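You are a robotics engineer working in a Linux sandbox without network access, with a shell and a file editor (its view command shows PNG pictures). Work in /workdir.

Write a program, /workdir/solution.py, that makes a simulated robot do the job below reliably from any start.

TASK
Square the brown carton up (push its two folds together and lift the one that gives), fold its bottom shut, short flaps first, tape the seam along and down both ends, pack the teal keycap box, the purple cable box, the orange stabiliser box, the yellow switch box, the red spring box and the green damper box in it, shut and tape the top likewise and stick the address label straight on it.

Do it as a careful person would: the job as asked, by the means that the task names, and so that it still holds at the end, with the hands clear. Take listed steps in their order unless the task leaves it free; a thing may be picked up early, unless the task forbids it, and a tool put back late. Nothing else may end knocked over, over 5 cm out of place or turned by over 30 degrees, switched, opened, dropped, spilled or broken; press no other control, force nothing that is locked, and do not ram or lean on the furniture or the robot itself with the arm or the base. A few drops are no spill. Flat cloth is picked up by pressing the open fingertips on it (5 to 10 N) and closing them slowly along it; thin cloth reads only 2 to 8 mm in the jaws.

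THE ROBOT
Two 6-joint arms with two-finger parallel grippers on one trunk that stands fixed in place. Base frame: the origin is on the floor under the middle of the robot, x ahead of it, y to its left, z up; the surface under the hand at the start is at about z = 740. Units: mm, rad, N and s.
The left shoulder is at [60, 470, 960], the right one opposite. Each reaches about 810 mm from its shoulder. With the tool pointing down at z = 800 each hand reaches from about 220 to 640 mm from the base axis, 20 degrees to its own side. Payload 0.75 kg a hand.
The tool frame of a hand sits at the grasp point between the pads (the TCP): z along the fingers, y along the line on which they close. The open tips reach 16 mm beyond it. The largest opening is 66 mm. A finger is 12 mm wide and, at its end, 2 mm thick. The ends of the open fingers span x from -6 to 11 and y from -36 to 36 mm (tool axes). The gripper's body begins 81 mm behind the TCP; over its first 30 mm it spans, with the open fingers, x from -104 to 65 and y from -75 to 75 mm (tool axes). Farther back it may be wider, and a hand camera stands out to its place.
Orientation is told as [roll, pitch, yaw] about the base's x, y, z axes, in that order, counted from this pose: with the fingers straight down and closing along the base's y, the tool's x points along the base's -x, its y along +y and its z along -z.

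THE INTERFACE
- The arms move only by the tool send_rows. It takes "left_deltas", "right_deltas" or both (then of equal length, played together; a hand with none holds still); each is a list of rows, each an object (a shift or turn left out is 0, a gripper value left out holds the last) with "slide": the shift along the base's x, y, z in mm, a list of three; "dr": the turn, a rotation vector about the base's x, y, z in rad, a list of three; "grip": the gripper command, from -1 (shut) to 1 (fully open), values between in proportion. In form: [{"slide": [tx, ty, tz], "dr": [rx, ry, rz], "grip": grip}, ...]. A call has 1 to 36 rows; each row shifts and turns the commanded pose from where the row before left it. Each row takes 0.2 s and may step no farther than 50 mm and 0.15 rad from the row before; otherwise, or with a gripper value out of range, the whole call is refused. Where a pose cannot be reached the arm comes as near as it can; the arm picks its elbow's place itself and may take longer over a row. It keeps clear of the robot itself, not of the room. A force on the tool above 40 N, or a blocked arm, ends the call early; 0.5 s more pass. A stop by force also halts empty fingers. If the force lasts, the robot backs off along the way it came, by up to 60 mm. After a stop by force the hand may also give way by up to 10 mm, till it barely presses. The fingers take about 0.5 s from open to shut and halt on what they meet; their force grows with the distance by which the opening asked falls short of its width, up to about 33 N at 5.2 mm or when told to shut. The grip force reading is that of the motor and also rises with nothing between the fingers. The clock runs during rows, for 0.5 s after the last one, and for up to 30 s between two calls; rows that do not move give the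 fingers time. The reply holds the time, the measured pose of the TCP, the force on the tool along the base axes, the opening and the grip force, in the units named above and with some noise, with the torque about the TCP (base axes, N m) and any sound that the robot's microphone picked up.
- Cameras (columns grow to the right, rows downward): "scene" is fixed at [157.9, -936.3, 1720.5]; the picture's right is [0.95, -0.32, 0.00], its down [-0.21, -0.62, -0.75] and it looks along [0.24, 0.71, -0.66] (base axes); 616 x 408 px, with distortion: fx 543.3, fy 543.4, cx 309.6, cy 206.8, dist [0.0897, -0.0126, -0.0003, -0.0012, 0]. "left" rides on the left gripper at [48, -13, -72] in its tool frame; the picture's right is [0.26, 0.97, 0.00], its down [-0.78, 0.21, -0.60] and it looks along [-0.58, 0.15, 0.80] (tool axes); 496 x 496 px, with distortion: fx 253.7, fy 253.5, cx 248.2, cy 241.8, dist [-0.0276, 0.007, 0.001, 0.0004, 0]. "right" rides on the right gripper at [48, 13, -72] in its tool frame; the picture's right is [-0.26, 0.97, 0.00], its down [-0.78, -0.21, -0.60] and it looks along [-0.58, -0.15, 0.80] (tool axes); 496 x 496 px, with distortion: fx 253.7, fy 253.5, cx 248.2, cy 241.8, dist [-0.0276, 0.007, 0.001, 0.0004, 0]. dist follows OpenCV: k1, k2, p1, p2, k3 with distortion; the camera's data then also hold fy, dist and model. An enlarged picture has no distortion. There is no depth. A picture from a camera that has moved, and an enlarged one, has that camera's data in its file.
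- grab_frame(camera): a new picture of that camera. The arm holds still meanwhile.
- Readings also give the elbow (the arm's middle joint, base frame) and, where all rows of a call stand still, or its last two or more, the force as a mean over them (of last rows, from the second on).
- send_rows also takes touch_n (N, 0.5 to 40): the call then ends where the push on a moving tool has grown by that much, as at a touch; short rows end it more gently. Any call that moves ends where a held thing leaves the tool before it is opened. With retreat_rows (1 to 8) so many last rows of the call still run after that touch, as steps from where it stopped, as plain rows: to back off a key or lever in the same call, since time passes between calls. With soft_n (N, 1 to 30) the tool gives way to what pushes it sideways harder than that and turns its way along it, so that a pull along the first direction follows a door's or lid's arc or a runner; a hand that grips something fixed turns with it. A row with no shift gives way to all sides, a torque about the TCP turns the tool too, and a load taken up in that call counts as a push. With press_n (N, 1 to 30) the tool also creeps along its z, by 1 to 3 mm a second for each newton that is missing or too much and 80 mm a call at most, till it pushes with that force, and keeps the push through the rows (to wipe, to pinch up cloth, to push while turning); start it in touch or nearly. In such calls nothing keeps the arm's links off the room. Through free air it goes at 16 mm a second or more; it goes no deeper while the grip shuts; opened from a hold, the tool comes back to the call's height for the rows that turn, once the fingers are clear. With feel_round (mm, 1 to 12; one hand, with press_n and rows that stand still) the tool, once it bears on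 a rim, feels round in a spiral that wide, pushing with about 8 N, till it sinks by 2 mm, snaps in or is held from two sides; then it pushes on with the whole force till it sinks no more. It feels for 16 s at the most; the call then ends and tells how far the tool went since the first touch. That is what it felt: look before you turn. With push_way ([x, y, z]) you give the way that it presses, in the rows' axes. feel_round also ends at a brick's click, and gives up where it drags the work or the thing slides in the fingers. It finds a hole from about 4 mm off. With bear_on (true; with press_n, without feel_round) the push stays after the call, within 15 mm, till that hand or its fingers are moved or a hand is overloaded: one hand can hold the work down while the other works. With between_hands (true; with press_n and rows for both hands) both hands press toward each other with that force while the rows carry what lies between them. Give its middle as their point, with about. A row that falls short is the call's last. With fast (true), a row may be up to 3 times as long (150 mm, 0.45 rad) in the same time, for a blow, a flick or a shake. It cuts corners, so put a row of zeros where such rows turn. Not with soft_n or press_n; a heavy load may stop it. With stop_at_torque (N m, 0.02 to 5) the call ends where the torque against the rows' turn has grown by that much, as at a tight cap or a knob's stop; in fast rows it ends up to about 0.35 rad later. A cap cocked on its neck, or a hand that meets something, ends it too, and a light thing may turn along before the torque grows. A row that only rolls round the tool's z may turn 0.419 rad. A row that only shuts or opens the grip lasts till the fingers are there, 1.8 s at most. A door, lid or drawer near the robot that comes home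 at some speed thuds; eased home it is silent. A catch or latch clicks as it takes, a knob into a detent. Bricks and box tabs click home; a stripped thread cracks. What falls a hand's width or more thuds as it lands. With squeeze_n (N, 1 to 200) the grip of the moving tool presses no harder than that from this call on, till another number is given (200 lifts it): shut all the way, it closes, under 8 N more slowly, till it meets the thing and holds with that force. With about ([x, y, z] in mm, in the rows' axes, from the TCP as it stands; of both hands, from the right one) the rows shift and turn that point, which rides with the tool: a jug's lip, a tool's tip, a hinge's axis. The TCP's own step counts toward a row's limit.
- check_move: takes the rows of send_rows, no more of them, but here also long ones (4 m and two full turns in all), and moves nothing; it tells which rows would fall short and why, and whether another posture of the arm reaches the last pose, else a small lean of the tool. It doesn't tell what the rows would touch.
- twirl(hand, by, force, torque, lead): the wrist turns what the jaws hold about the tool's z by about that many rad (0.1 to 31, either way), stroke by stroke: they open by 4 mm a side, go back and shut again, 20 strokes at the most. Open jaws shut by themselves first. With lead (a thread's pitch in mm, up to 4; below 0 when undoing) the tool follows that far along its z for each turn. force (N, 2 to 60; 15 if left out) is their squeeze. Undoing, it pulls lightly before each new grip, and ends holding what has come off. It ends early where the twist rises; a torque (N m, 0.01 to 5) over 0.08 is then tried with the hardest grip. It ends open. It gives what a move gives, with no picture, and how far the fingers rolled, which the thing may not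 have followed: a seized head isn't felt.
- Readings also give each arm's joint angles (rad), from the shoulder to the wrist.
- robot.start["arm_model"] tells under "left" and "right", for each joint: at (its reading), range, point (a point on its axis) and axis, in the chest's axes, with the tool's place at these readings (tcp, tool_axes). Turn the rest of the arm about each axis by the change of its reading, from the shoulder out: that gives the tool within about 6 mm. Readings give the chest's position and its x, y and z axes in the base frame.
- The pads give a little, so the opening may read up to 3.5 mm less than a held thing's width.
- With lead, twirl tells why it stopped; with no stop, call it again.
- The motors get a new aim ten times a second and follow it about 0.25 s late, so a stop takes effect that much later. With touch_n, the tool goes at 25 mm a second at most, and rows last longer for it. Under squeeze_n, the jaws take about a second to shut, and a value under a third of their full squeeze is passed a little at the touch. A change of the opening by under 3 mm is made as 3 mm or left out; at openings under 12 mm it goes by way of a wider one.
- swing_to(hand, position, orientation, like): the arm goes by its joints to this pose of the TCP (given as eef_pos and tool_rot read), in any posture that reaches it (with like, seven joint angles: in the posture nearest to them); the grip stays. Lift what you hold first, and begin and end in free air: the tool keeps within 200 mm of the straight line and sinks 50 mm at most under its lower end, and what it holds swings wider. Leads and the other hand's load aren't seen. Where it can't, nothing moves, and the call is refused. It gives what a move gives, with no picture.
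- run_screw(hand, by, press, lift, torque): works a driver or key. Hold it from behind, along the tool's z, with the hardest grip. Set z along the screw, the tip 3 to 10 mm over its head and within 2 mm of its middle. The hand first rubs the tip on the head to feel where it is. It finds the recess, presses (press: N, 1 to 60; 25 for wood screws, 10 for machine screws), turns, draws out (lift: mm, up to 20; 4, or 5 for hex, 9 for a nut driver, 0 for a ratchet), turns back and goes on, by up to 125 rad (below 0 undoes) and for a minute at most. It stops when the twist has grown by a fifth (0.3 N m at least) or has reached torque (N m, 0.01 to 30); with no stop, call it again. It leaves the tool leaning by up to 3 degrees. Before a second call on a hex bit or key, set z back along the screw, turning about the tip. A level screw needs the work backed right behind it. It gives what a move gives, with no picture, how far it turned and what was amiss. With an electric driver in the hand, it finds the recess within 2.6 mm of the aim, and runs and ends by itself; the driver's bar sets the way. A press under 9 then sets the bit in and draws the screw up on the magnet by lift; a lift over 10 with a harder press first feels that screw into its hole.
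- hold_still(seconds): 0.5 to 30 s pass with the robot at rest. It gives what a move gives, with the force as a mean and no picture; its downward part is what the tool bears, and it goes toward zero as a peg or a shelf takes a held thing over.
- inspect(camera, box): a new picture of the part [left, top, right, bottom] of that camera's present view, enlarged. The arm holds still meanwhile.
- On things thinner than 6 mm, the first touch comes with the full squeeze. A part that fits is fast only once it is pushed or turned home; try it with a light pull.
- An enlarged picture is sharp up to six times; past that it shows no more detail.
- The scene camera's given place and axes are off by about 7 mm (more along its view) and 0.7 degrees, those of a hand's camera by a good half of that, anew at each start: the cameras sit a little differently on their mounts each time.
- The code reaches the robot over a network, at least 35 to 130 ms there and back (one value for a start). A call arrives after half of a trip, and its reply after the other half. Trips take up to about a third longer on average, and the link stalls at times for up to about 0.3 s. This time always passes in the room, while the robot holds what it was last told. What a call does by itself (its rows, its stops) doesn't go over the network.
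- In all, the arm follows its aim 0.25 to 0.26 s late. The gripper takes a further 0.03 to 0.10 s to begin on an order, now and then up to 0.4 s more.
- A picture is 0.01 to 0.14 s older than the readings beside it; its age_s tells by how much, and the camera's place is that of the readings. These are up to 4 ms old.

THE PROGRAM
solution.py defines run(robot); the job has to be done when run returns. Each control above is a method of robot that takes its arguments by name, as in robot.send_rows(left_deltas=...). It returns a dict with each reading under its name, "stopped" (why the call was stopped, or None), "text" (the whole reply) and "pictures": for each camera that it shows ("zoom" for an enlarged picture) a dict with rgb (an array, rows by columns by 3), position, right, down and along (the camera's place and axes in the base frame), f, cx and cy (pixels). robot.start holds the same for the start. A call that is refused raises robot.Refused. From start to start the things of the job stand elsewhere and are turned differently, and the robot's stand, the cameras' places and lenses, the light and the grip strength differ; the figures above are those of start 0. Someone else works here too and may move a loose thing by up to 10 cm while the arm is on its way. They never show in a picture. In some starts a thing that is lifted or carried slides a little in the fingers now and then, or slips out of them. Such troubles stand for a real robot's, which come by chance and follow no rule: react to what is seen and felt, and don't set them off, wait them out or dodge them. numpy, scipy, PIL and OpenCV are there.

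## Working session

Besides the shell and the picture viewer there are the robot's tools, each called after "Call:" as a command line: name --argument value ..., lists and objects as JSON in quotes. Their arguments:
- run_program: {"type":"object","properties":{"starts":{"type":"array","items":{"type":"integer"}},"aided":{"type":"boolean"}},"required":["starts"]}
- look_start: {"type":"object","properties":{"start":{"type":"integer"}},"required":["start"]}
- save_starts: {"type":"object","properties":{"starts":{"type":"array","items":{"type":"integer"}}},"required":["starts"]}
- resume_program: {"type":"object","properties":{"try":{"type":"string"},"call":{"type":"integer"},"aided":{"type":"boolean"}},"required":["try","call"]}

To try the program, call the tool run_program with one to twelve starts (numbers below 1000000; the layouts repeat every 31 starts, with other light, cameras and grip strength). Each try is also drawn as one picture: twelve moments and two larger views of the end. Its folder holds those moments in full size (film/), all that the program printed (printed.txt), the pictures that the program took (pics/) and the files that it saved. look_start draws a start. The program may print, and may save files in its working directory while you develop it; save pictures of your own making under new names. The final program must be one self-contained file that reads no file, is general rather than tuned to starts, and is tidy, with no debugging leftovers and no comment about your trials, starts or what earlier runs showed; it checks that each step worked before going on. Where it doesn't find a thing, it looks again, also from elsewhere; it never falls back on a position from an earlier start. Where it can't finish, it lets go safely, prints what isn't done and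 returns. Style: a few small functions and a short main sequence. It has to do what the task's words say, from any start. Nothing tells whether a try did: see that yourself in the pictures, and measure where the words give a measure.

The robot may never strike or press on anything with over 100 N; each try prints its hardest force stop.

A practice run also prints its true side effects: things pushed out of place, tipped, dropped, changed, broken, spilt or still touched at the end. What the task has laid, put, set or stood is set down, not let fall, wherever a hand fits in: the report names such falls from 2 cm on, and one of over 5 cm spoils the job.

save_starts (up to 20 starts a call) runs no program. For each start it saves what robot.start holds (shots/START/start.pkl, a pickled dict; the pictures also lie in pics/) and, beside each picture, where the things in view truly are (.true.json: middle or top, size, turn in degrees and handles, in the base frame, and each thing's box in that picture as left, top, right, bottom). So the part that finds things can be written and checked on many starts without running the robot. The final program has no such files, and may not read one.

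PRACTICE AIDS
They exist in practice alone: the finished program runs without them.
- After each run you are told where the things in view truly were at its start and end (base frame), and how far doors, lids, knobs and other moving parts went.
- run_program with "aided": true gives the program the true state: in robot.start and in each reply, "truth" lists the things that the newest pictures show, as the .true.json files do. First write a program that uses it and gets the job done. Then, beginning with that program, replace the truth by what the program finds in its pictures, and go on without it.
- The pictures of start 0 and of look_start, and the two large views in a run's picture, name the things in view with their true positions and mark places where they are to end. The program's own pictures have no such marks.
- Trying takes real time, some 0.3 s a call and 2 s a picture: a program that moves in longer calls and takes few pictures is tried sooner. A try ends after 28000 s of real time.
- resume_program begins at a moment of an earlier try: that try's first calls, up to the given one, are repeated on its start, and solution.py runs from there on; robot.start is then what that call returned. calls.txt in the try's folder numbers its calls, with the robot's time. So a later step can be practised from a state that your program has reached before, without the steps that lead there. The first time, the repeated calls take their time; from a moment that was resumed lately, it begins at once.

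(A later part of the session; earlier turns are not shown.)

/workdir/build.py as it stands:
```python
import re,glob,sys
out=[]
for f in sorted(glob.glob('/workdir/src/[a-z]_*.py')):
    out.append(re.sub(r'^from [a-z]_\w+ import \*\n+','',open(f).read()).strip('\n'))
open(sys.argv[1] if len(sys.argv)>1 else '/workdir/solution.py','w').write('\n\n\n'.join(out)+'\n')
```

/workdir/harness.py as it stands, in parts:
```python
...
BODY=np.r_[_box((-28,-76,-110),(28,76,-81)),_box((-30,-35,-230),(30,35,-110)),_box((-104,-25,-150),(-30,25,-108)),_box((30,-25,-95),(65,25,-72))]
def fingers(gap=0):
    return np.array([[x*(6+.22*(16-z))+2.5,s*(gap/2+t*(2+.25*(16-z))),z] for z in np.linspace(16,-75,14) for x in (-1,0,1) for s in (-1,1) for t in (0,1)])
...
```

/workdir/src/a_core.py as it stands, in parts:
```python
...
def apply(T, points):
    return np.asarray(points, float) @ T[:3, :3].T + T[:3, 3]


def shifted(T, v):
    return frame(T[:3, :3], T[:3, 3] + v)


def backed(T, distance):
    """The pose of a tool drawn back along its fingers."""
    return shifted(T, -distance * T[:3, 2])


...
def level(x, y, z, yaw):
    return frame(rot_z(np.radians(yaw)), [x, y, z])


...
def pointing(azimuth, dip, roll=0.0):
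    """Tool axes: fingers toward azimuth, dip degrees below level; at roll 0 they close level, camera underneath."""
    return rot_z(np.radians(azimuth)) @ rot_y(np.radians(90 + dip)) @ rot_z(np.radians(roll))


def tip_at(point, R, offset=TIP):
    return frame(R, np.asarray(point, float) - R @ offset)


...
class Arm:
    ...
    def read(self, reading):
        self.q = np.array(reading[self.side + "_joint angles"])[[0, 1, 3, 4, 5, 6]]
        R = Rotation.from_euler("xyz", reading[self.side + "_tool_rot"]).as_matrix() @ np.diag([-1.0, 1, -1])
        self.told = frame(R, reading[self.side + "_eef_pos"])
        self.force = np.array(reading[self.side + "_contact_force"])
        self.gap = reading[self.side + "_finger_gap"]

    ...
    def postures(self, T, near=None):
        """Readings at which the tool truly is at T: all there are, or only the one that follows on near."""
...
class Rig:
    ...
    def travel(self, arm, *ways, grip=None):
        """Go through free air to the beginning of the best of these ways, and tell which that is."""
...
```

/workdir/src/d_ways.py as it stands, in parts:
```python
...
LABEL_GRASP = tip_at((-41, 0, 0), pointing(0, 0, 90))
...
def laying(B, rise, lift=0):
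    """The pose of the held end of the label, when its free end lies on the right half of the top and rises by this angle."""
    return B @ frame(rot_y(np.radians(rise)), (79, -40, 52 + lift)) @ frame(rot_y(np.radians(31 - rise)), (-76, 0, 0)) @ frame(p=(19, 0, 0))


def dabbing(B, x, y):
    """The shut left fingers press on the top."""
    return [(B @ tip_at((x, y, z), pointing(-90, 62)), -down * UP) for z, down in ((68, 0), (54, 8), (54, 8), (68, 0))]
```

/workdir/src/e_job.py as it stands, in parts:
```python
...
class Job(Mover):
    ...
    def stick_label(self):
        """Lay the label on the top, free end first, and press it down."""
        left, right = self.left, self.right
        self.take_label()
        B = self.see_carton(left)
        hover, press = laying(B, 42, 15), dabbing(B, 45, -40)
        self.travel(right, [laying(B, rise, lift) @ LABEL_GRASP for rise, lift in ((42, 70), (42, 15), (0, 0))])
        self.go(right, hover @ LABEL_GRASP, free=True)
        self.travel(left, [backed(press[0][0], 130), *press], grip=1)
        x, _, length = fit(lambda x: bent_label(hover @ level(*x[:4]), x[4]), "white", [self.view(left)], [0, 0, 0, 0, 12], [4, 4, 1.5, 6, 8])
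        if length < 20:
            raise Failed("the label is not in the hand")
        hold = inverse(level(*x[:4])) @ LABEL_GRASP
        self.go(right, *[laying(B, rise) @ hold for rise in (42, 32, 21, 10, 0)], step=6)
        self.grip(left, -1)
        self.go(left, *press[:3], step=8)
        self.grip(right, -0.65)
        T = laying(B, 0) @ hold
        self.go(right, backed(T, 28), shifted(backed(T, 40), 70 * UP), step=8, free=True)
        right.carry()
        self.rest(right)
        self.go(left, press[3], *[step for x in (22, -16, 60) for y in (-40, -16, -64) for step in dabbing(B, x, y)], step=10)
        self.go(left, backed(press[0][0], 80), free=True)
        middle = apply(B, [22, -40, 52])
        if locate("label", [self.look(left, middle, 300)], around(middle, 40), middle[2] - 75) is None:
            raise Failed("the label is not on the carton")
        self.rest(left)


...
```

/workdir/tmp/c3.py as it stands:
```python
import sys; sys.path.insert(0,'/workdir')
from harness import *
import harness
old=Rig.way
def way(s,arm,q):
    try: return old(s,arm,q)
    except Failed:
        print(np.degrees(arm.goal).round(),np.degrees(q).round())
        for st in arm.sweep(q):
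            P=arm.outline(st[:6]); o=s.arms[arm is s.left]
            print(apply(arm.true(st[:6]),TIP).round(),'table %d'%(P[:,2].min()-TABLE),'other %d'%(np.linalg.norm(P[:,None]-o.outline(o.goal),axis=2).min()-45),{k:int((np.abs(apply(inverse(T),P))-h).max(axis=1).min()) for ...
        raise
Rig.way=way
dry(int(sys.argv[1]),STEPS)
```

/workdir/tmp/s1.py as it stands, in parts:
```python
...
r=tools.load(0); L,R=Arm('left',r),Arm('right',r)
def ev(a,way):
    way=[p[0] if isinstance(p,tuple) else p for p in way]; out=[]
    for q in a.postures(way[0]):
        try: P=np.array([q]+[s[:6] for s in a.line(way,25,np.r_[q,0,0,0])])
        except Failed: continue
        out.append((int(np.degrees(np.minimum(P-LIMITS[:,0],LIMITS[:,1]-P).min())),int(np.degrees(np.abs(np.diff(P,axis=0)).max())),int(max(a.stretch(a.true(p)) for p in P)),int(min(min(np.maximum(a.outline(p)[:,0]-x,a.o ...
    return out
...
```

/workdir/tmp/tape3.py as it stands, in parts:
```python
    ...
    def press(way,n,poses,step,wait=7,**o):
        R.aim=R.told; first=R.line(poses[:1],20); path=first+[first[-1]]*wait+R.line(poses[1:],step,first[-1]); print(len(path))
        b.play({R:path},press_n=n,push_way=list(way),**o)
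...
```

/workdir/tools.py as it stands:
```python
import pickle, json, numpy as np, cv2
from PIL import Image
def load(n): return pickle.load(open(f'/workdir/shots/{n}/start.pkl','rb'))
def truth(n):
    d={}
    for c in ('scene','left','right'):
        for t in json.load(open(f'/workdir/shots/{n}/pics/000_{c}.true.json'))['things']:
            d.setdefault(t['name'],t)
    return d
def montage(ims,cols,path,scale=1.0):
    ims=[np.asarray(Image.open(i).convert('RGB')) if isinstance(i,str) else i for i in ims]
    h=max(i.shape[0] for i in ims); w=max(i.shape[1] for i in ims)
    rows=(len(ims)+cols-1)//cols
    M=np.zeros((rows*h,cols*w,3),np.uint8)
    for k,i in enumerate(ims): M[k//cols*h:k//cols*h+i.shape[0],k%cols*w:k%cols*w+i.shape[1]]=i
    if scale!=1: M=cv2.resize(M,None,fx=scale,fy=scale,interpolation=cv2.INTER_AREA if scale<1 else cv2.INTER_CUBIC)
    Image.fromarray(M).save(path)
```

View /workdir/tmp/m.png

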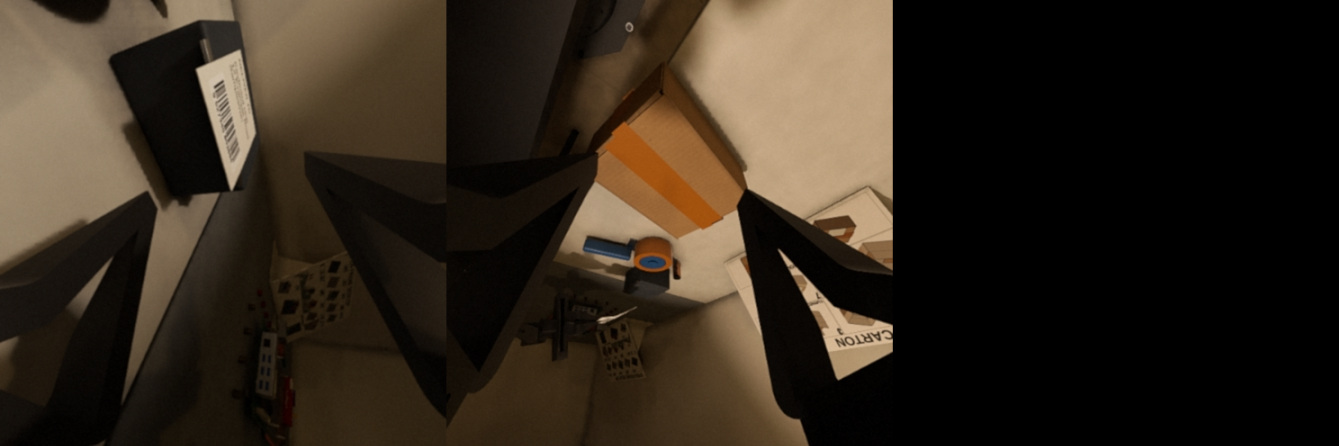

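```bash
cd /workdir; sed -i "s/,{k:int.*<35})/)/" tmp/c3.py; python3 tmp/c3.py 0 | tail -22 | grep -v '!' | cut -c1-90 | awk 'NR%2==1'; cat > tmp/c2.py <<'E'
from s1 import *
from scipy.spatial import cKDTree
B=level(376,39,790,-15)
for az in (-90,-110,-70):
  for roll in (0,180,90,-90):
    P=[B@tip_at((45,-40,z),pointing(az,62,roll)) for z in (68,54)]; w=[backed(P[0],130)]+P
    d=[int(cKDTree(apply(l,np.r_[BODY,fingers(g)])).query(apply(r@LABEL_GRASP,np.r_[BODY,fingers(10)]))[0].min()) for l,r,g in ((w[0],laying(B,42,15),66),(w[2],laying(B,0),0),(w[2],shifted(laying(B,0),[-35,10,90]),0))]
    print(az,roll,ev(L,w),d,[np.degrees(q).round().tolist() for q in L.postures(w[0])])
print(LABEL_GRASP[:3,0])
E
cd tmp; python3 c2.py
```

```text
[ 54.  -9. 105.  -0.  70. -15.] [ 41.  31.  64.  26.  74. -69.]
[ 305.  133. 1018.] table 278 other -6
[ 347.   92. 1006.] table 264 other -26
[393.  59. 985.] table 244 other 0
  849 FAILED Failed('the left arm finds no clear way') way:350 < way:6 < travel:357 < stic
-90 0 [(25, 2, 548, 117), (20, 2, 548, 117)] [56, 29, 22] [[40.0, 32.0, 61.0, 26.0, 75.0, -69.0], [40.0, 32.0, 61.0, -154.0, -75.0, 111.0]]
-90 180 [(25, 2, 546, 117), (21, 2, 546, 117)] [56, 30, 25] [[39.0, 32.0, 63.0, 26.0, 75.0, 110.0], [39.0, 32.0, 63.0, -154.0, -75.0, -70.0]]
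-90 90 [(13, 2, 545, 128), (20, 2, 545, 128)] [70, 11, 24] [[40.0, 31.0, 63.0, 26.0, 75.0, -160.0], [40.0, 31.0, 63.0, -154.0, -75.0, 20.0]]
-90 -90 [(24, 2, 549, 128), (13, 2, 549, 128)] [65, 45, 36] [[40.0, 32.0, 61.0, 26.0, 76.0, 20.0], [40.0, 32.0, 61.0, -154.0, -76.0, -160.0]]
-110 0 [(16, 6, 599, 122), (6, 6, 599, 122)] [74, 49, 46] [[38.0, 50.0, 28.0, 28.0, 98.0, -82.0], [38.0, 50.0, 28.0, -152.0, -98.0, 98.0]]
-110 180 [(16, 5, 598, 123), (7, 5, 598, 123)] [74, 51, 51] [[38.0, 50.0, 30.0, 28.0, 98.0, 98.0], [38.0, 50.0, 30.0, -152.0, -98.0, -82.0]]
-110 90 [(-2, 5, 596, 128), (7, 5, 596, 128)] [78, 48, 59] [[38.0, 49.0, 32.0, 28.0, 97.0, -173.0], [38.0, 49.0, 32.0, -152.0, -97.0, 7.0]]
-110 -90 [(16, 6, 600, 135), (-2, 6, 600, 135)] [78, 48, 55] [[38.0, 52.0, 26.0, 28.0, 99.0, 9.0], [38.0, 52.0, 26.0, -152.0, -99.0, -171.0]]
-70 0 [(30, 3, 519, 114), (15, 3, 519, 114)] [28, 18, 11] [[44.0, 22.0, 77.0, 21.0, 60.0, -48.0], [44.0, 22.0, 77.0, -159.0, -60.0, 132.0]]
-70 180 [(30, 3, 516, 107), (15, 3, 516, 107)] [28, 18, 10] [[43.0, 22.0, 79.0, 21.0, 60.0, 131.0], [43.0, 22.0, 79.0, -159.0, -60.0, -49.0]]
-70 90 [(31, 3, 516, 119), (15, 3, 516, 119)] [53, 2, 3] [[44.0, 22.0, 79.0, 21.0, 60.0, -139.0], [44.0, 22.0, 79.0, -159.0, -60.0, 41.0]]
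-70 -90 [(30, 3, 519, 119), (15, 3, 519, 119)] [37, 27, 23] [[43.0, 22.0, 78.0, 21.0, 60.0, 41.0], [43.0, 22.0, 78.0, -159.0, -60.0, -139.0]]
[ 0.  1. -0.]
```

```bash
cd /workdir; python3 - <<'E'
s=open('src/d_ways.py').read(); s=s.replace("pointing(-90, 62))","pointing(-100, 62, -90))"); open('src/d_ways.py','w').write(s)
s=open('src/e_job.py').read()
a="        self.travel(left, [backed(press[0][0], 130), *press], grip=1)\n"
s=s.replace(a,"").replace("        self.travel(right, [laying(B, rise, lift) @ LABEL_GRASP for rise, lift in ((42, 70),",a+"        self.travel(right, [laying(B, rise, lift) @ LABEL_GRASP for rise, lift in ((42, 40),")
open('src/e_job.py','w').write(s)
E
python3 harness.py 0 | tail -n 4
```

```text
      ! tape:405>roll:362 {'rshelf': -3}
      ! cut_tape:376>roll:362 {'rshelf': -5}
      ! cut_tape:378>roll:362 {'rshelf': -7}
  903 END
```

```bash
cd /workdir && cat solution.py && wc -l src/*.py harness.py build.py && ls runs | tail -15
```

```text
import sys; sys.path.insert(0,'/workdir')
from harness import *
def rest(j):
    j.at['label']=j.at['label']@level(0,0,0,180*(j.at['label'][0,0]<0))
    old=e_job.fit
    def f(*a): r=old(*a); print(r); return r
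    e_job.fit=f
    j.stick_label(); j.scene(apply(j.carton.pose(),[0,-40,60]),100)
def run(robot):
    start(robot,[rest],('081_start0',358))
  370 src/a_core.py
  279 src/b_see.py
   81 src/c_things.py
  164 src/d_ways.py
  537 src/e_job.py
  176 harness.py
    5 build.py
 1612 total
071_start0
072_start0
073_start0
074_start0
075_start0
076_start0
077_start0
078_start0
079_start0
080_start0
081_start0
082_start0
083_start0
084_start0
085_start0
```

```bash
cd /workdir && cat src/e_job.py
```

```text
from d_ways import *


# ---------------------------------------------------------------- the job

LOOKOUTS = np.radians([[33, 12, 75, 21, 104, 90], [31, 6, 81, 48, 75, 61], [51, -2, 89, 3, 67, 118], [68, 1, 113, -19, 61, 71],
                       [22, 3, 76, -7, 96, -40], [-9, -21, 104, 0, 98, -29], [-23, -36, 137, 70, 75, 21]])
REST = np.radians([10, -30, 105, 0, 75, 0])
PACKING = (368, 38, TABLE + 50, -15)          # where the open carton is within reach for packing and for taping


class Watcher(Rig):
    """The robot and what it knows of the things before it."""

    def __init__(self, robot):
        super().__init__(robot)
        self.at, self.table, self.carton = {}, None, None

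    def view(self, arm):
        return View(self.robot.grab_frame(camera=arm.side)["pictures"][arm.side], arm)

    def look(self, arm, point, distance=390):
        poses = [T for T in looks(arm, point, distance) if any(self.clearance(arm, q) > 30 for q in arm.postures(T))]
        if not poses:
            raise Failed(f"the {arm.side} hand finds no place to look from")
        self.travel(arm, *[[T] for T in poses], grip=1)
        return self.view(arm)

    def rest(self, arm):
        self.travel(arm, [arm.true(REST)])

    def note(self, name, pose):
        self.at[name] = pose
        self.obstacles[name] = placed(pose, BULK.get(name, THINGS[name][1]))
        return pose

    def survey(self):
        """Look the table over from many sides, which also shows how the arms err, and find every thing."""
        views = []
        for q in LOOKOUTS:
            self.play({arm: arm.sweep(q) for arm in self.arms}, free=True)
            views += [self.view(arm) for arm in self.arms]
        if calibrate(self.arms, views) < 200:
            raise Failed("the pictures share too little to tell where the hands are")
        for arm in self.arms:
            arm.white = np.median([view.white / view.white[1] for view in views if view.arm is arm], axis=0)
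        for view in views:
            view.balance()
        self.table = table_top(views)
        for name in THINGS:
            self.search(name, views)
        del self.obstacles["flat carton"]
        cartons = [Carton(self.at["flat carton"] @ level(0, 0, 0, yaw)) for yaw in (0, 180)]
        self.carton = max(cartons, key=lambda carton: carton.match(views))

    def search(self, name, views=(), base=TABLE):
        """Find a thing anywhere on the table, looking from more and more places."""
        views, anywhere = list(views), np.maximum.accumulate(self.table) & (PLAN[..., 0] < 770)
        for x, y in ((480, 330), (480, -330), (450, 60), (450, -60), (330, 420), (620, 380), (400, -480), (600, 120), (0, 0)):
            pose = locate(name, views, anywhere, base) if views else None
            if pose is not None:
                return self.note(name, pose)
            if x:
                views.append(self.look(self.arms[y < 0], vec(x, y, TABLE), 380))
        raise Failed(f"found no {name} thing")

    def recheck(self, arm, name):
        """Look at a thing from where the hand is. False if it has been moved, so that the hand has to come anew."""
        before, view = self.at[name], self.view(arm)
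        base = before[2, 3] - THINGS[name][2]
        pose = locate(name, [view], around(before[:3, 3], 130), base, heading(before[:3, 0]) + np.arange(-42, 43, 6))
        if pose is None:
            self.search(name, [self.look(arm, before[:3, 3], 320)], base)
            return False
        pose = self.note(name, pose @ level(0, 0, 0, 180 * (pose[:3, 0] @ before[:3, 0] < 0 and name != "gun")))
        return np.linalg.norm(pose[:3, 3] - before[:3, 3]) < 15 and pose[:3, 0] @ before[:3, 0] > 0.985

    def see_carton(self, *arms, skew=0.01, flaps=0.01):
        """Look at the carton with these hands, and give its pose."""
        carton = self.carton
        self.obstacles["carton"] = [carton.bulk()]
        for distance in (390, 470, 330):
            before = np.r_[carton.place, carton.skew, carton.flaps]
            views = [self.look(arm, carton.bulk()[0][:3, 3], distance) for arm in arms]
            share = carton.match(views, skew, flaps)
            if share < 0.6:
                T = seek(carton.shape(before), "card", views, 120, 35) @ level(*before[:4])
                carton.place = vec(*T[:3, 3], heading(T[:3, 0]))
                share = carton.match(views, skew, flaps)
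            if share > 0.55:
                self.obstacles["carton"] = [carton.bulk()]
                return carton.pose()
            carton.shape(before)
        raise Failed("the carton is not as it should be")

    def seat(self, arm, name, colour, hold):
        """Measure how a thing sits in the hand, and give the tool's pose on it."""
        view = self.view(arm)
        tool = view.pose @ inverse(arm.eye @ arm.mount)
        x, _, length = fit(lambda x: placed(tool @ nudge(x) @ inverse(hold), THINGS[name][1]), colour, [view],
                           np.zeros(6), [0.02, 0.1, 0.02, 8, 2, 8], (30, 20, 10, 5, 3))
        return hold @ inverse(nudge(x)) if length > 45 else hold

    def begin(self, ways, grip=-1):
        """Bring each hand to the beginning of its way."""
        for arm, way in ways.items():
            self.travel(arm, way, grip=grip)

    def perform(self, ways, step=12, **options):
        """Bring the shut hands to their ways and move them along these together."""
        self.begin(ways)
        self.together(ways, step, **options)

    def wait(self, seconds):
        self.robot.hold_still(seconds=seconds)


class Mover(Watcher):
    """Takes boxes and puts them down."""

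    def clear_of(self, T, name, more=()):
        """How far the open hand at T keeps from everything but the named thing."""
        return distance(self.things(name) + list(more), apply(T, HULL)).min()

    def grasps(self, arm, name, box, leans=LEANS, off=0, more=()):
        """The most upright lean in which the arm can take a box, and the tool's poses on the box for it."""
        for lean in leans:
            holds = [H for H in box_grasps(*lean, off) if max(arm.stretch(box @ H), arm.stretch(backed(box @ H, 60))) < 590
                     and arm.postures(box @ H) and self.clear_of(box @ H, name, more) > 2]
            if holds:
                return lean, holds
        return None, []

    def take(self, arm, name, leans=LEANS, off=0):
        """Pick a box up, and give the tool's pose on it."""
        for _ in range(6):
            lean, holds = self.grasps(arm, name, self.at[name], leans, off)
            if not holds:
                return None
            number = self.travel(arm, *[[backed(self.at[name] @ H, 60), self.at[name] @ H] for H in holds], grip=1)
            if not self.recheck(arm, name):
                continue
            T = self.at[name] @ holds[number]
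            self.settle(arm, backed(T, 45))
            self.go(arm, T, step=12)
            if self.grip(arm, -1) > 30:
                self.play({arm: arm.line([backed(T, 70)], 15)}, free=True)
            if arm.gap > 30:
                hold = box_grasps(lean[0], 0, off)[0]
                arm.load = apply(inverse(hold), EDGES * self.obstacles.pop(name)[0][1])
                return hold
            self.grip(arm, 1)
            self.go(arm, backed(T, 70), free=True)
        raise Failed(f"could not take the {name} box")

    def put(self, arm, name, ways, hold):
        """Carry a box along the best of these ways of its own and set it down at the end. False if it slipped out."""
        way = ways[self.travel(arm, *[[box @ hold for box in way] for way in ways])]
        hold = self.seat(arm, name, name, hold)
        way = [box @ hold for box in way]
        try:
            self.go(arm, *way[1:-1], free=True)
            self.go(arm, (way[-1], -2.5 * UP), step=8)
        except Failed:
            if arm.gap > 30:
                raise
        held, arm.load = arm.gap > 30, np.zeros((0, 3))
        self.grip(arm, 0.6)
        if held:
            self.go(arm, backed(way[-1], 45), *way[-3::-1], free=True)
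            self.note(name, way[-1] @ inverse(hold))
        return held

    def carry(self, arm, name, spots):
        """Move a box to the first of the spots that its hand can reach."""
        for _ in range(4):
            hold = self.take(arm, name)
            if hold is None:
                raise Failed(f"the {name} box is out of reach")
            ways = next(filter(None, ([[shifted(box, 75 * UP), shifted(box, 20 * UP), box] for box in (spot, spot @ level(0, 0, 0, 180))
                                       if arm.stretch(shifted(box @ hold, 75 * UP)) < 590 and arm.postures(box @ hold)
                                       and self.clear_of(box @ hold, name) > 5] for spot in spots())), None)
            if ways is None:
                raise Failed(f"there is no room for the {name} box")
            if self.put(arm, name, ways, hold):
                return
            self.search(name)
        raise Failed(f"the {name} box keeps slipping")

    def free_spots(self, name, room, standing):
        """Places on the table, outside the room that the work needs, from which the left hand can take a box upright."""
        half, others = THINGS[name][1][0][1], self.things(name)
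        gaps = distance([(T, size + 999 * UP) for T, size in others + room], cells(TABLE).reshape(-1, 3)).reshape(self.table.shape)
        found = []
        for yaw in (90, 0, 45, 135):
            needed = footprint([(HERE, half), (HERE, vec(12, 36, 1))], yaw) < 8
            fits = cv2.erode(((gaps > 0) & self.table).astype(np.uint8), needed.astype(np.uint8), borderValue=0)[::2, ::2]
            found += [(x - 2 * y + 15 * (yaw != 90), level(x, y, TABLE + 18, yaw)) for x, y in PLAN[::2, ::2][fits > 0] if x > 285]
        for _, spot in sorted(found, key=lambda option: option[0]):
            if self.grasps(self.left, name, spot, LEANS[:1], SLOTS[name][4], standing)[1]:
                yield spot


class Job(Mover):
    """The steps of the task."""

    def plan_work(self):
        """Choose where the carton is to lie and stand, clear of the tape gun."""
        edge = apply(self.at["gun"], ROLL[:3, 3])[1] + 54
        fold = max(edge + 50, -250)
        self.flat, self.slide = level(400, fold + 195, TABLE + 8, -90), max(65, fold + 215)
        self.standing = level(385, max(15, edge + 138), TABLE + 129, -90)
        self.taping = level(385 - 0.6 * max(0, edge + 147), max(-20, edge + 127), TABLE + 129, -22)
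        self.obstacles["carton"] = [self.carton.bulk()]

    def middle(self):
        """The middle of the flat carton."""
        return level(*self.carton.place) @ frame(p=(80, 0, -75))

    def clear_room(self):
        """Set aside the boxes that lie where the carton and the hands need room, or where the left hand cannot get at them."""
        room = [(blend(self.middle(), self.flat, t), vec(205, 136, 50)) for t in np.linspace(0, 1, 6)]
        room += [block(self.flat, (-260, -60, -50), (0, 60, 50)), block(self.flat, (self.slide - 330, -110, -50), (0, 110, 50))]
        standing = [block(level(*PACKING), (-125, -155, -50), (125, 155, 130))]
        for name in sorted(BOXES, key=lambda name: -self.at[name][1, 3]):
            if not self.grasps(self.left, name, self.at[name])[1]:
                spot = apply(self.middle(), np.clip(apply(inverse(self.middle()), [380, 30, 0]), [-140, -70, 22], [140, 70, 22]))
                self.carry(self.right, name, lambda: [level(*spot, yaw) for yaw in (45, 20, 70, 0, 90, 135)])
                self.rest(self.right)
            corners = apply(self.at[name], EDGES * THINGS[name][1][0][1])
            if distance(room, corners).min() < 0 or not self.grasps(self.left, name, self.at[name], more=standing)[1]:
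                self.carry(self.left, name, lambda: self.free_spots(name, room + standing, standing))

    def lay_ready(self):
        """Slide the flat carton to where it is to be squared up."""
        for _ in range(9):
            self.see_carton(*self.arms)
            start = self.middle()
            turning = heading(start[:3, :3].T @ self.flat[:3, 0])
            if abs(turning) < 5 and np.linalg.norm(start[:2, 3] - self.flat[:2, 3]) < 14:
                return
            end = level(*self.flat[:2, 3], start[2, 3], self.carton.place[3] + np.clip(turning, -40, 40))
            self.perform({arm: dragging(arm, start, end) for arm in self.arms}, 15, free=True)
            self.carton.place = vec(*apply(end, [-80, 0, 75]), heading(end[:3, 0]))
        raise Failed("the flat carton does not slide into place")

    def break_open(self):
        """Push the folds of the flat carton together and lift the one that gives."""
        F = level(*self.carton.place[:2], TABLE, self.carton.place[3])
        steps = [(2, 0, 55), (2, 8, 55), (12, 10, 55), (13, 22, 55), (20, 18, 55), (32, 10, 55), (50, 5, 50), (70, 4, 46), (85, 4, 43)]
        self.perform({self.left: [at_fold(F, 55, -14, lift=45), at_fold(F, 55, -14), *[at_fold(F, dip, 0, push) for _, push, dip in steps]],
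                      self.right: [lifting(F, 2, 14, lift=45), lifting(F, 2, 14), *[lifting(F, skew, 0, push) for skew, push, _ in steps]]}, 7)
        self.wait(3)
        self.go(self.right, *[lifting(F, skew, 0, 2) for skew in (75, 60)], lifting(F, 45, 15), lifting(F, 32, 30), free=True)
        self.go(self.left, at_fold(F, 50, -15, lift=5), at_fold(F, 55, -30, lift=60), free=True)
        self.carton.skew = 32
        self.see_carton(*self.arms, skew=20)

    def bend_over(self):
        """Raise the half open carton and bend it on so far that it springs back to square."""
        left, right, slide, skew = self.left, self.right, self.slide, min(self.carton.skew, 80)
        F = level(*self.carton.place[:2], TABLE, self.carton.place[3])
        steps = [(max(a, skew), part * slide, lift) for a, part, lift in ((0, 0, 0), (45, 0, 0), (62, 0, 0), (70, 0, 5), (82, 0.3, 5), (92, 1, 5))]
        ways = {left: [at_fold(F, 55, -14, lift=45), at_fold(F, 55, -14), *[at_fold(F, 60 - a / 5.5, x, 4, lift) for a, x, lift in steps]],
                right: [cradling(F, skew, 65, 25, lift=50), cradling(F, skew, 65, 25),
                        *[cradling(F, a, np.interp(a, [70, 92], [65, 60]), x, 4) for a, x, _ in steps]]}
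        beyond = [cradling(F, skew, 58, slide, 2, down=down) for skew, down in ((97, 12), (110, 11), (125, 9), (135, 7))]
        self.travel(left, ways[left], grip=-1)
        self.travel(right, ways[right] + beyond, grip=0.515)
        right.point = TIP + [0, 25, 0]
        self.together(ways, 10)
        self.go(right, beyond[0], step=6)
        self.go(left, at_fold(F, 45, slide - 35, lift=30), at_fold(F, 60, slide - 200, lift=120), step=25, free=True)
        self.go(right, *beyond[1:], step=8)
        self.wait(5)
        self.go(right, *[cradling(F, skew, 58, slide, down=1) for skew in (125, 110, 95)], cradling(F, 85, 55, slide + 20, lift=45), free=True)
        right.point = TIP
        self.carton.place[:2], self.carton.skew = apply(F, [slide + 15, 0, 0])[:2], 90
        self.see_carton(*self.arms, skew=15)

    def square_up(self):
        for _ in range(5):
            if self.carton.skew < 15:
                self.lay_ready()
                self.break_open()
            else:
                self.bend_over()
            if abs(self.carton.skew - 90) < 8:
                return
        raise Failed("the carton does not stay square")

    def stand(self, arm, goal):
        """Take the carton by a long flap and carry it, just clear of the table, till it stands bottom up at goal."""
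        carton, way = self.carton, []
        for t in np.linspace(0, 1, 9):
            tilt, T = carton.tilt * (1 - t), blend(level(*carton.place), goal, t)
            T[2, 3] = TABLE + 12 + 129 * np.cos(np.radians(tilt)) + 83 * np.sin(np.radians(tilt))
            way.append(pinching(arm, T @ frame(about([1, 0, 0], tilt))))
        T = pinching(arm, carton.pose())
        self.travel(arm, [backed(T, 50), T] + way, grip=0.4)
        self.settle(arm, backed(T, 45))
        self.go(arm, T, step=12)
        if 0.8 < self.grip(arm, -1) < 7:
            self.go(arm, *way)
            self.go(arm, pinching(arm, goal), step=6)
            carton.place, carton.tilt = vec(*goal[:3, 3], heading(goal[:3, 0])), 0
        self.grip(arm, 0.2)
        arm.anchor()
        self.go(arm, backed(arm.true(), 70), free=True)

    def fold(self, ways, seconds):
        """Bend two flaps at once and hold them till the creases have set."""
        self.perform({arm: way for arm, (way, _) in ways.items()})
        self.wait(seconds)
        self.together({arm: back for arm, (_, back) in ways.items()}, free=True)

    def shut_bottom(self):
        carton = self.carton
        self.stand(self.right, self.standing)
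        B = self.see_carton(*self.arms, skew=4)
        self.fold({arm: tucking(arm, B) for arm in self.arms}, 5)
        carton.flaps[[NEAR, FAR]] = 92
        self.see_carton(*self.arms, skew=4)
        self.rest(self.right)
        self.stand(self.left, self.taping)
        B = self.see_carton(*self.arms, skew=3, flaps=vec(8, 0.01, 8, 0.01))
        self.fold({arm: closing(arm, B, 0) for arm in self.arms}, 4)
        carton.flaps[[RIGHT, LEFT]] = 50
        self.see_carton(*self.arms, skew=3, flaps=vec(15, 0.01, 15, 0.01))

    def take_gun(self):
        right = self.right
        for _ in range(5):
            T = self.at["gun"] @ GUN_GRASP
            self.travel(right, [backed(T, 100), T, shifted(T, 120 * UP)], grip=1)
            if not self.recheck(right, "gun"):
                continue
            T = self.at["gun"] @ GUN_GRASP
            self.settle(right, backed(T, 55))
            self.go(right, T, step=10)
            if 17 < self.grip(right, -1) < 26:
                self.hold_gun(GUN_GRASP)
                self.play({right: right.line([shifted(T, 120 * UP)], 10)}, free=True)
                if right.gap > 17:
                    del self.obstacles["gun"]
                    return
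            self.grip(right, 1)
            right.carry()
            self.go(right, backed(right.true(), 90), free=True)
        raise Failed("could not take the tape gun")

    def hold_gun(self, hold):
        self.hold, points = hold, np.concatenate([apply(T, EDGES * half) for T, half in BULK["gun"]])
        self.right.carry(apply(inverse(hold), points), 4.4, *apply(inverse(hold), [[20, 0, 0], ROLLER[:3, 3]]))

    def see_gun(self):
        self.hold_gun(self.seat(self.right, "gun", "cool", self.hold))

    def roll(self, B, *places, push=(0, 0), step=7):
        """Take the roller through these places, pushing along the seam and upward with these forces."""
        self.sounds = ""
        self.go(self.right, *[(rolling(B, *place) @ self.hold, B[:3, [0, 2]] @ push) for place in places], step=step)

    def start_tape(self, B):
        """Stick the end of the tape on the far wall and draw it up to the edge."""
        for force in (9, 11, 13):
            self.roll(B, (160, 40, 15), (150, 5, 5), (138, 0, 5), step=12)
            self.roll(B, (128, 0, 5), (128, 40, 12), push=(-force, 0), step=4)
            if "rip" in self.sounds:
                return self.roll(B, (118, 68, 20), (108, 70, 20), step=5)
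        raise Failed("the tape does not take")

    def cut_tape(self, B):
        """Tip the gun till its blade meets the tape, which is kept taut."""
        for x, z, lean in ((-128, 0, 46), (-130, 0, 39), (-132, 0, 32), (-135, 2, 25), (-138, 5, 18)):
            self.roll(B, (x, z, lean), push=(11, -1))
            if "snap" in self.sounds:
                return self.roll(B, (-165, z, lean), (-175, 90, lean), step=12)
        raise Failed("the tape was not cut")

    def tape(self):
        """Run the tape up the far end, along the seam and down the near end, and cut it."""
        left, right, B = self.left, self.right, self.carton.pose()
        self.take_gun()
        self.see_gun()
        B = self.see_carton(left, flaps=vec(8, 0.01, 8, 0.01))
        way, aside = straddling(B)
        self.travel(left, way + aside, grip=1)
        self.settle(left, way[0][0])
        self.go(left, *way[1:], step=8)
        self.carton.flaps[[RIGHT, LEFT]] = 90
        self.obstacles["carton"] = [self.carton.bulk()]
        self.travel(right, [rolling(B, *place) @ self.hold for place in
                            ((160, 95, 30), (160, 40, 15), (150, 5, 5), (115, 65, 15), (0, 65, 15), (-115, 65, 45), (-130, -10, 55), (-130, -10, 30))])
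        self.see_gun()
        self.start_tape(B)
        self.roll(B, (108, 63, 20), (-5, 63, 15), push=(0, -12))
        self.go(left, *aside, step=12)
        way, back = steadying(B)
        self.travel(left, way, grip=-1)
        self.go(left, *way[1:], step=10)
        self.roll(B, (-105, 63, 45), push=(0, -12))
        self.roll(B, (-130, 60, 52), push=(0, -6))
        self.roll(B, (-135, 36, 54))
        self.roll(B, (-128, 36, 54), (-128, 3, 53), push=(12, -1), step=5)
        self.cut_tape(B)
        self.go(left, *back, free=True)
        self.rest(left)
        self.return_gun()

    def return_gun(self):
        right = self.right
        self.travel(right, [shifted(self.at["gun"] @ self.hold, lift * UP) for lift in (100, 0)])
        self.see_gun()
        T = self.at["gun"] @ self.hold
        self.go(right, shifted(T, 25 * UP), free=True)
        self.go(right, (T, -5 * UP), step=6)
        right.carry()
        self.grip(right, 1)
        right.anchor()
        self.go(right, backed(T, 70), shifted(backed(T, 70), 80 * UP), free=True)
        self.note("gun", self.at["gun"])

    def move_carton(self, goal, over=False):
        ways = {arm: clamping(arm, self.carton.pose(), goal, over) for arm in self.arms}
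        for arm, (way, back) in ways.items():
            self.travel(arm, way + back, grip=0.7)
        self.together({arm: way for arm, (way, _) in ways.items()}, 18)
        self.together({arm: back for arm, (_, back) in ways.items()}, 8, free=True)
        self.carton.place = vec(*goal[:3, 3], heading(goal[:3, 0]))

    def turn_over(self):
        carton = self.carton
        self.see_carton(*self.arms, skew=2)
        self.move_carton(level(*PACKING), True)
        carton.skew, carton.flaps, carton.under = 180 - carton.skew, np.zeros(4), 90
        self.see_carton(*self.arms, skew=2, flaps=2)

    def spread(self):
        self.fold({arm: spreading(arm, self.carton.pose()) for arm in self.arms}, 5)
        self.carton.flaps[[RIGHT, LEFT]] = -58
        self.see_carton(*self.arms, flaps=vec(15, 2, 15, 2))

    def pack_box(self, name):
        left = self.left
        for _ in range(6):
            hold = self.take(left, name, LEANS[:1], SLOTS[name][4])
            if hold is None:
                standing = [self.carton.bulk()]
                self.carry(left, name, lambda: self.free_spots(name, standing, standing))
                continue
            B = self.see_carton(self.right)
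            if self.put(left, name, stowing(left, B, name, hold), hold):
                return
            self.search(name)
        raise Failed(f"could not pack the {name} box")

    def pack(self):
        for name in BOXES:
            self.pack_box(name)

    def shut_top(self):
        left, right, carton = self.left, self.right, self.carton
        B = self.see_carton(*self.arms, flaps=2)
        way, back = tucking(left, B)
        self.perform({left: way[:1] + way, right: holding_down(B)})
        self.wait(5)
        self.go(left, *back, free=True)
        carton.flaps[[NEAR, FAR]] = 92
        self.obstacles["carton"] = [carton.bulk()]
        way, back = closing(left, B, carton.flaps[LEFT])
        self.perform({left: way})
        T = holding_down(B)[-1][0]
        self.go(right, T, backed(T, 110), free=True)
        other, away = closing(right, B, carton.flaps[RIGHT])
        self.perform({right: other})
        self.wait(4)
        self.together({left: back, right: away}, free=True)
        carton.flaps[[RIGHT, LEFT]] = 50
        self.see_carton(*self.arms, flaps=vec(15, 0.01, 15, 0.01))

    def take_label(self):
        """Pinch the end of the label that stands out from the feeder, and peel it off."""
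        right, grasp = self.right, frame(rot_y(np.radians(15)), (-41, 0, 0)) @ frame(p=(41, 0, 0)) @ LABEL_GRASP
        for _ in range(5):
            T = self.at["label"] @ grasp
            self.travel(right, [backed(T, 70), T], grip=1)
            if self.recheck(right, "label"):
                break
        T, out = self.at["label"] @ grasp, -self.at["label"][:3, 0]
        self.grip(right, 0)
        self.settle(right, backed(T, 40))
        self.go(right, T, step=8, free=True)
        self.grip(right, -1)
        self.go(right, *[shifted(T, back * out + lift * UP) for back, lift in ((0, 15), (20, 45), (60, 110))], step=6, free=True)
        right.load = apply(inverse(LABEL_GRASP), [[50, y, -30] for y in (-38, 38)])

    def stick_label(self):
        """Lay the label on the top, free end first, and press it down."""
        left, right = self.left, self.right
        self.take_label()
        B = self.see_carton(left)
        hover, press = laying(B, 42, 15), dabbing(B, 45, -40)
        self.travel(left, [backed(press[0][0], 130), *press], grip=1)
        self.travel(right, [laying(B, rise, lift) @ LABEL_GRASP for rise, lift in ((42, 40), (42, 15), (0, 0))])
        self.go(right, hover @ LABEL_GRASP, free=True)
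        x, _, length = fit(lambda x: bent_label(hover @ level(*x[:4]), x[4]), "white", [self.view(left)], [0, 0, 0, 0, 12], [4, 4, 1.5, 6, 8])
        if length < 20:
            raise Failed("the label is not in the hand")
        hold = inverse(level(*x[:4])) @ LABEL_GRASP
        self.go(right, *[laying(B, rise) @ hold for rise in (42, 32, 21, 10, 0)], step=6)
        self.grip(left, -1)
        self.go(left, *press[:3], step=8)
        self.grip(right, -0.65)
        T = laying(B, 0) @ hold
        self.go(right, backed(T, 28), shifted(backed(T, 40), 70 * UP), step=8, free=True)
        right.carry()
        self.rest(right)
        self.go(left, press[3], *[step for x in (22, -16, 60) for y in (-40, -16, -64) for step in dabbing(B, x, y)], step=10)
        self.go(left, backed(press[0][0], 80), free=True)
        middle = apply(B, [22, -40, 52])
        if locate("label", [self.look(left, middle, 300)], around(middle, 40), middle[2] - 75) is None:
            raise Failed("the label is not on the carton")
        self.rest(left)


def run(robot):
    job = Job(robot)
    steps = (job.survey, job.plan_work, job.clear_room, job.square_up, job.shut_bottom, job.tape,
             job.turn_over, job.spread, job.pack, job.shut_top, job.tape, job.stick_label)
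    for number, step in enumerate(steps):
        try:
            step()
        except (Failed, robot.Refused) as reason:
            print(f"Stopped: {reason}. Not done:", ", ".join(later.__name__ for later in steps[number:]))
            return
    print("The carton is packed, taped and labelled.")
```

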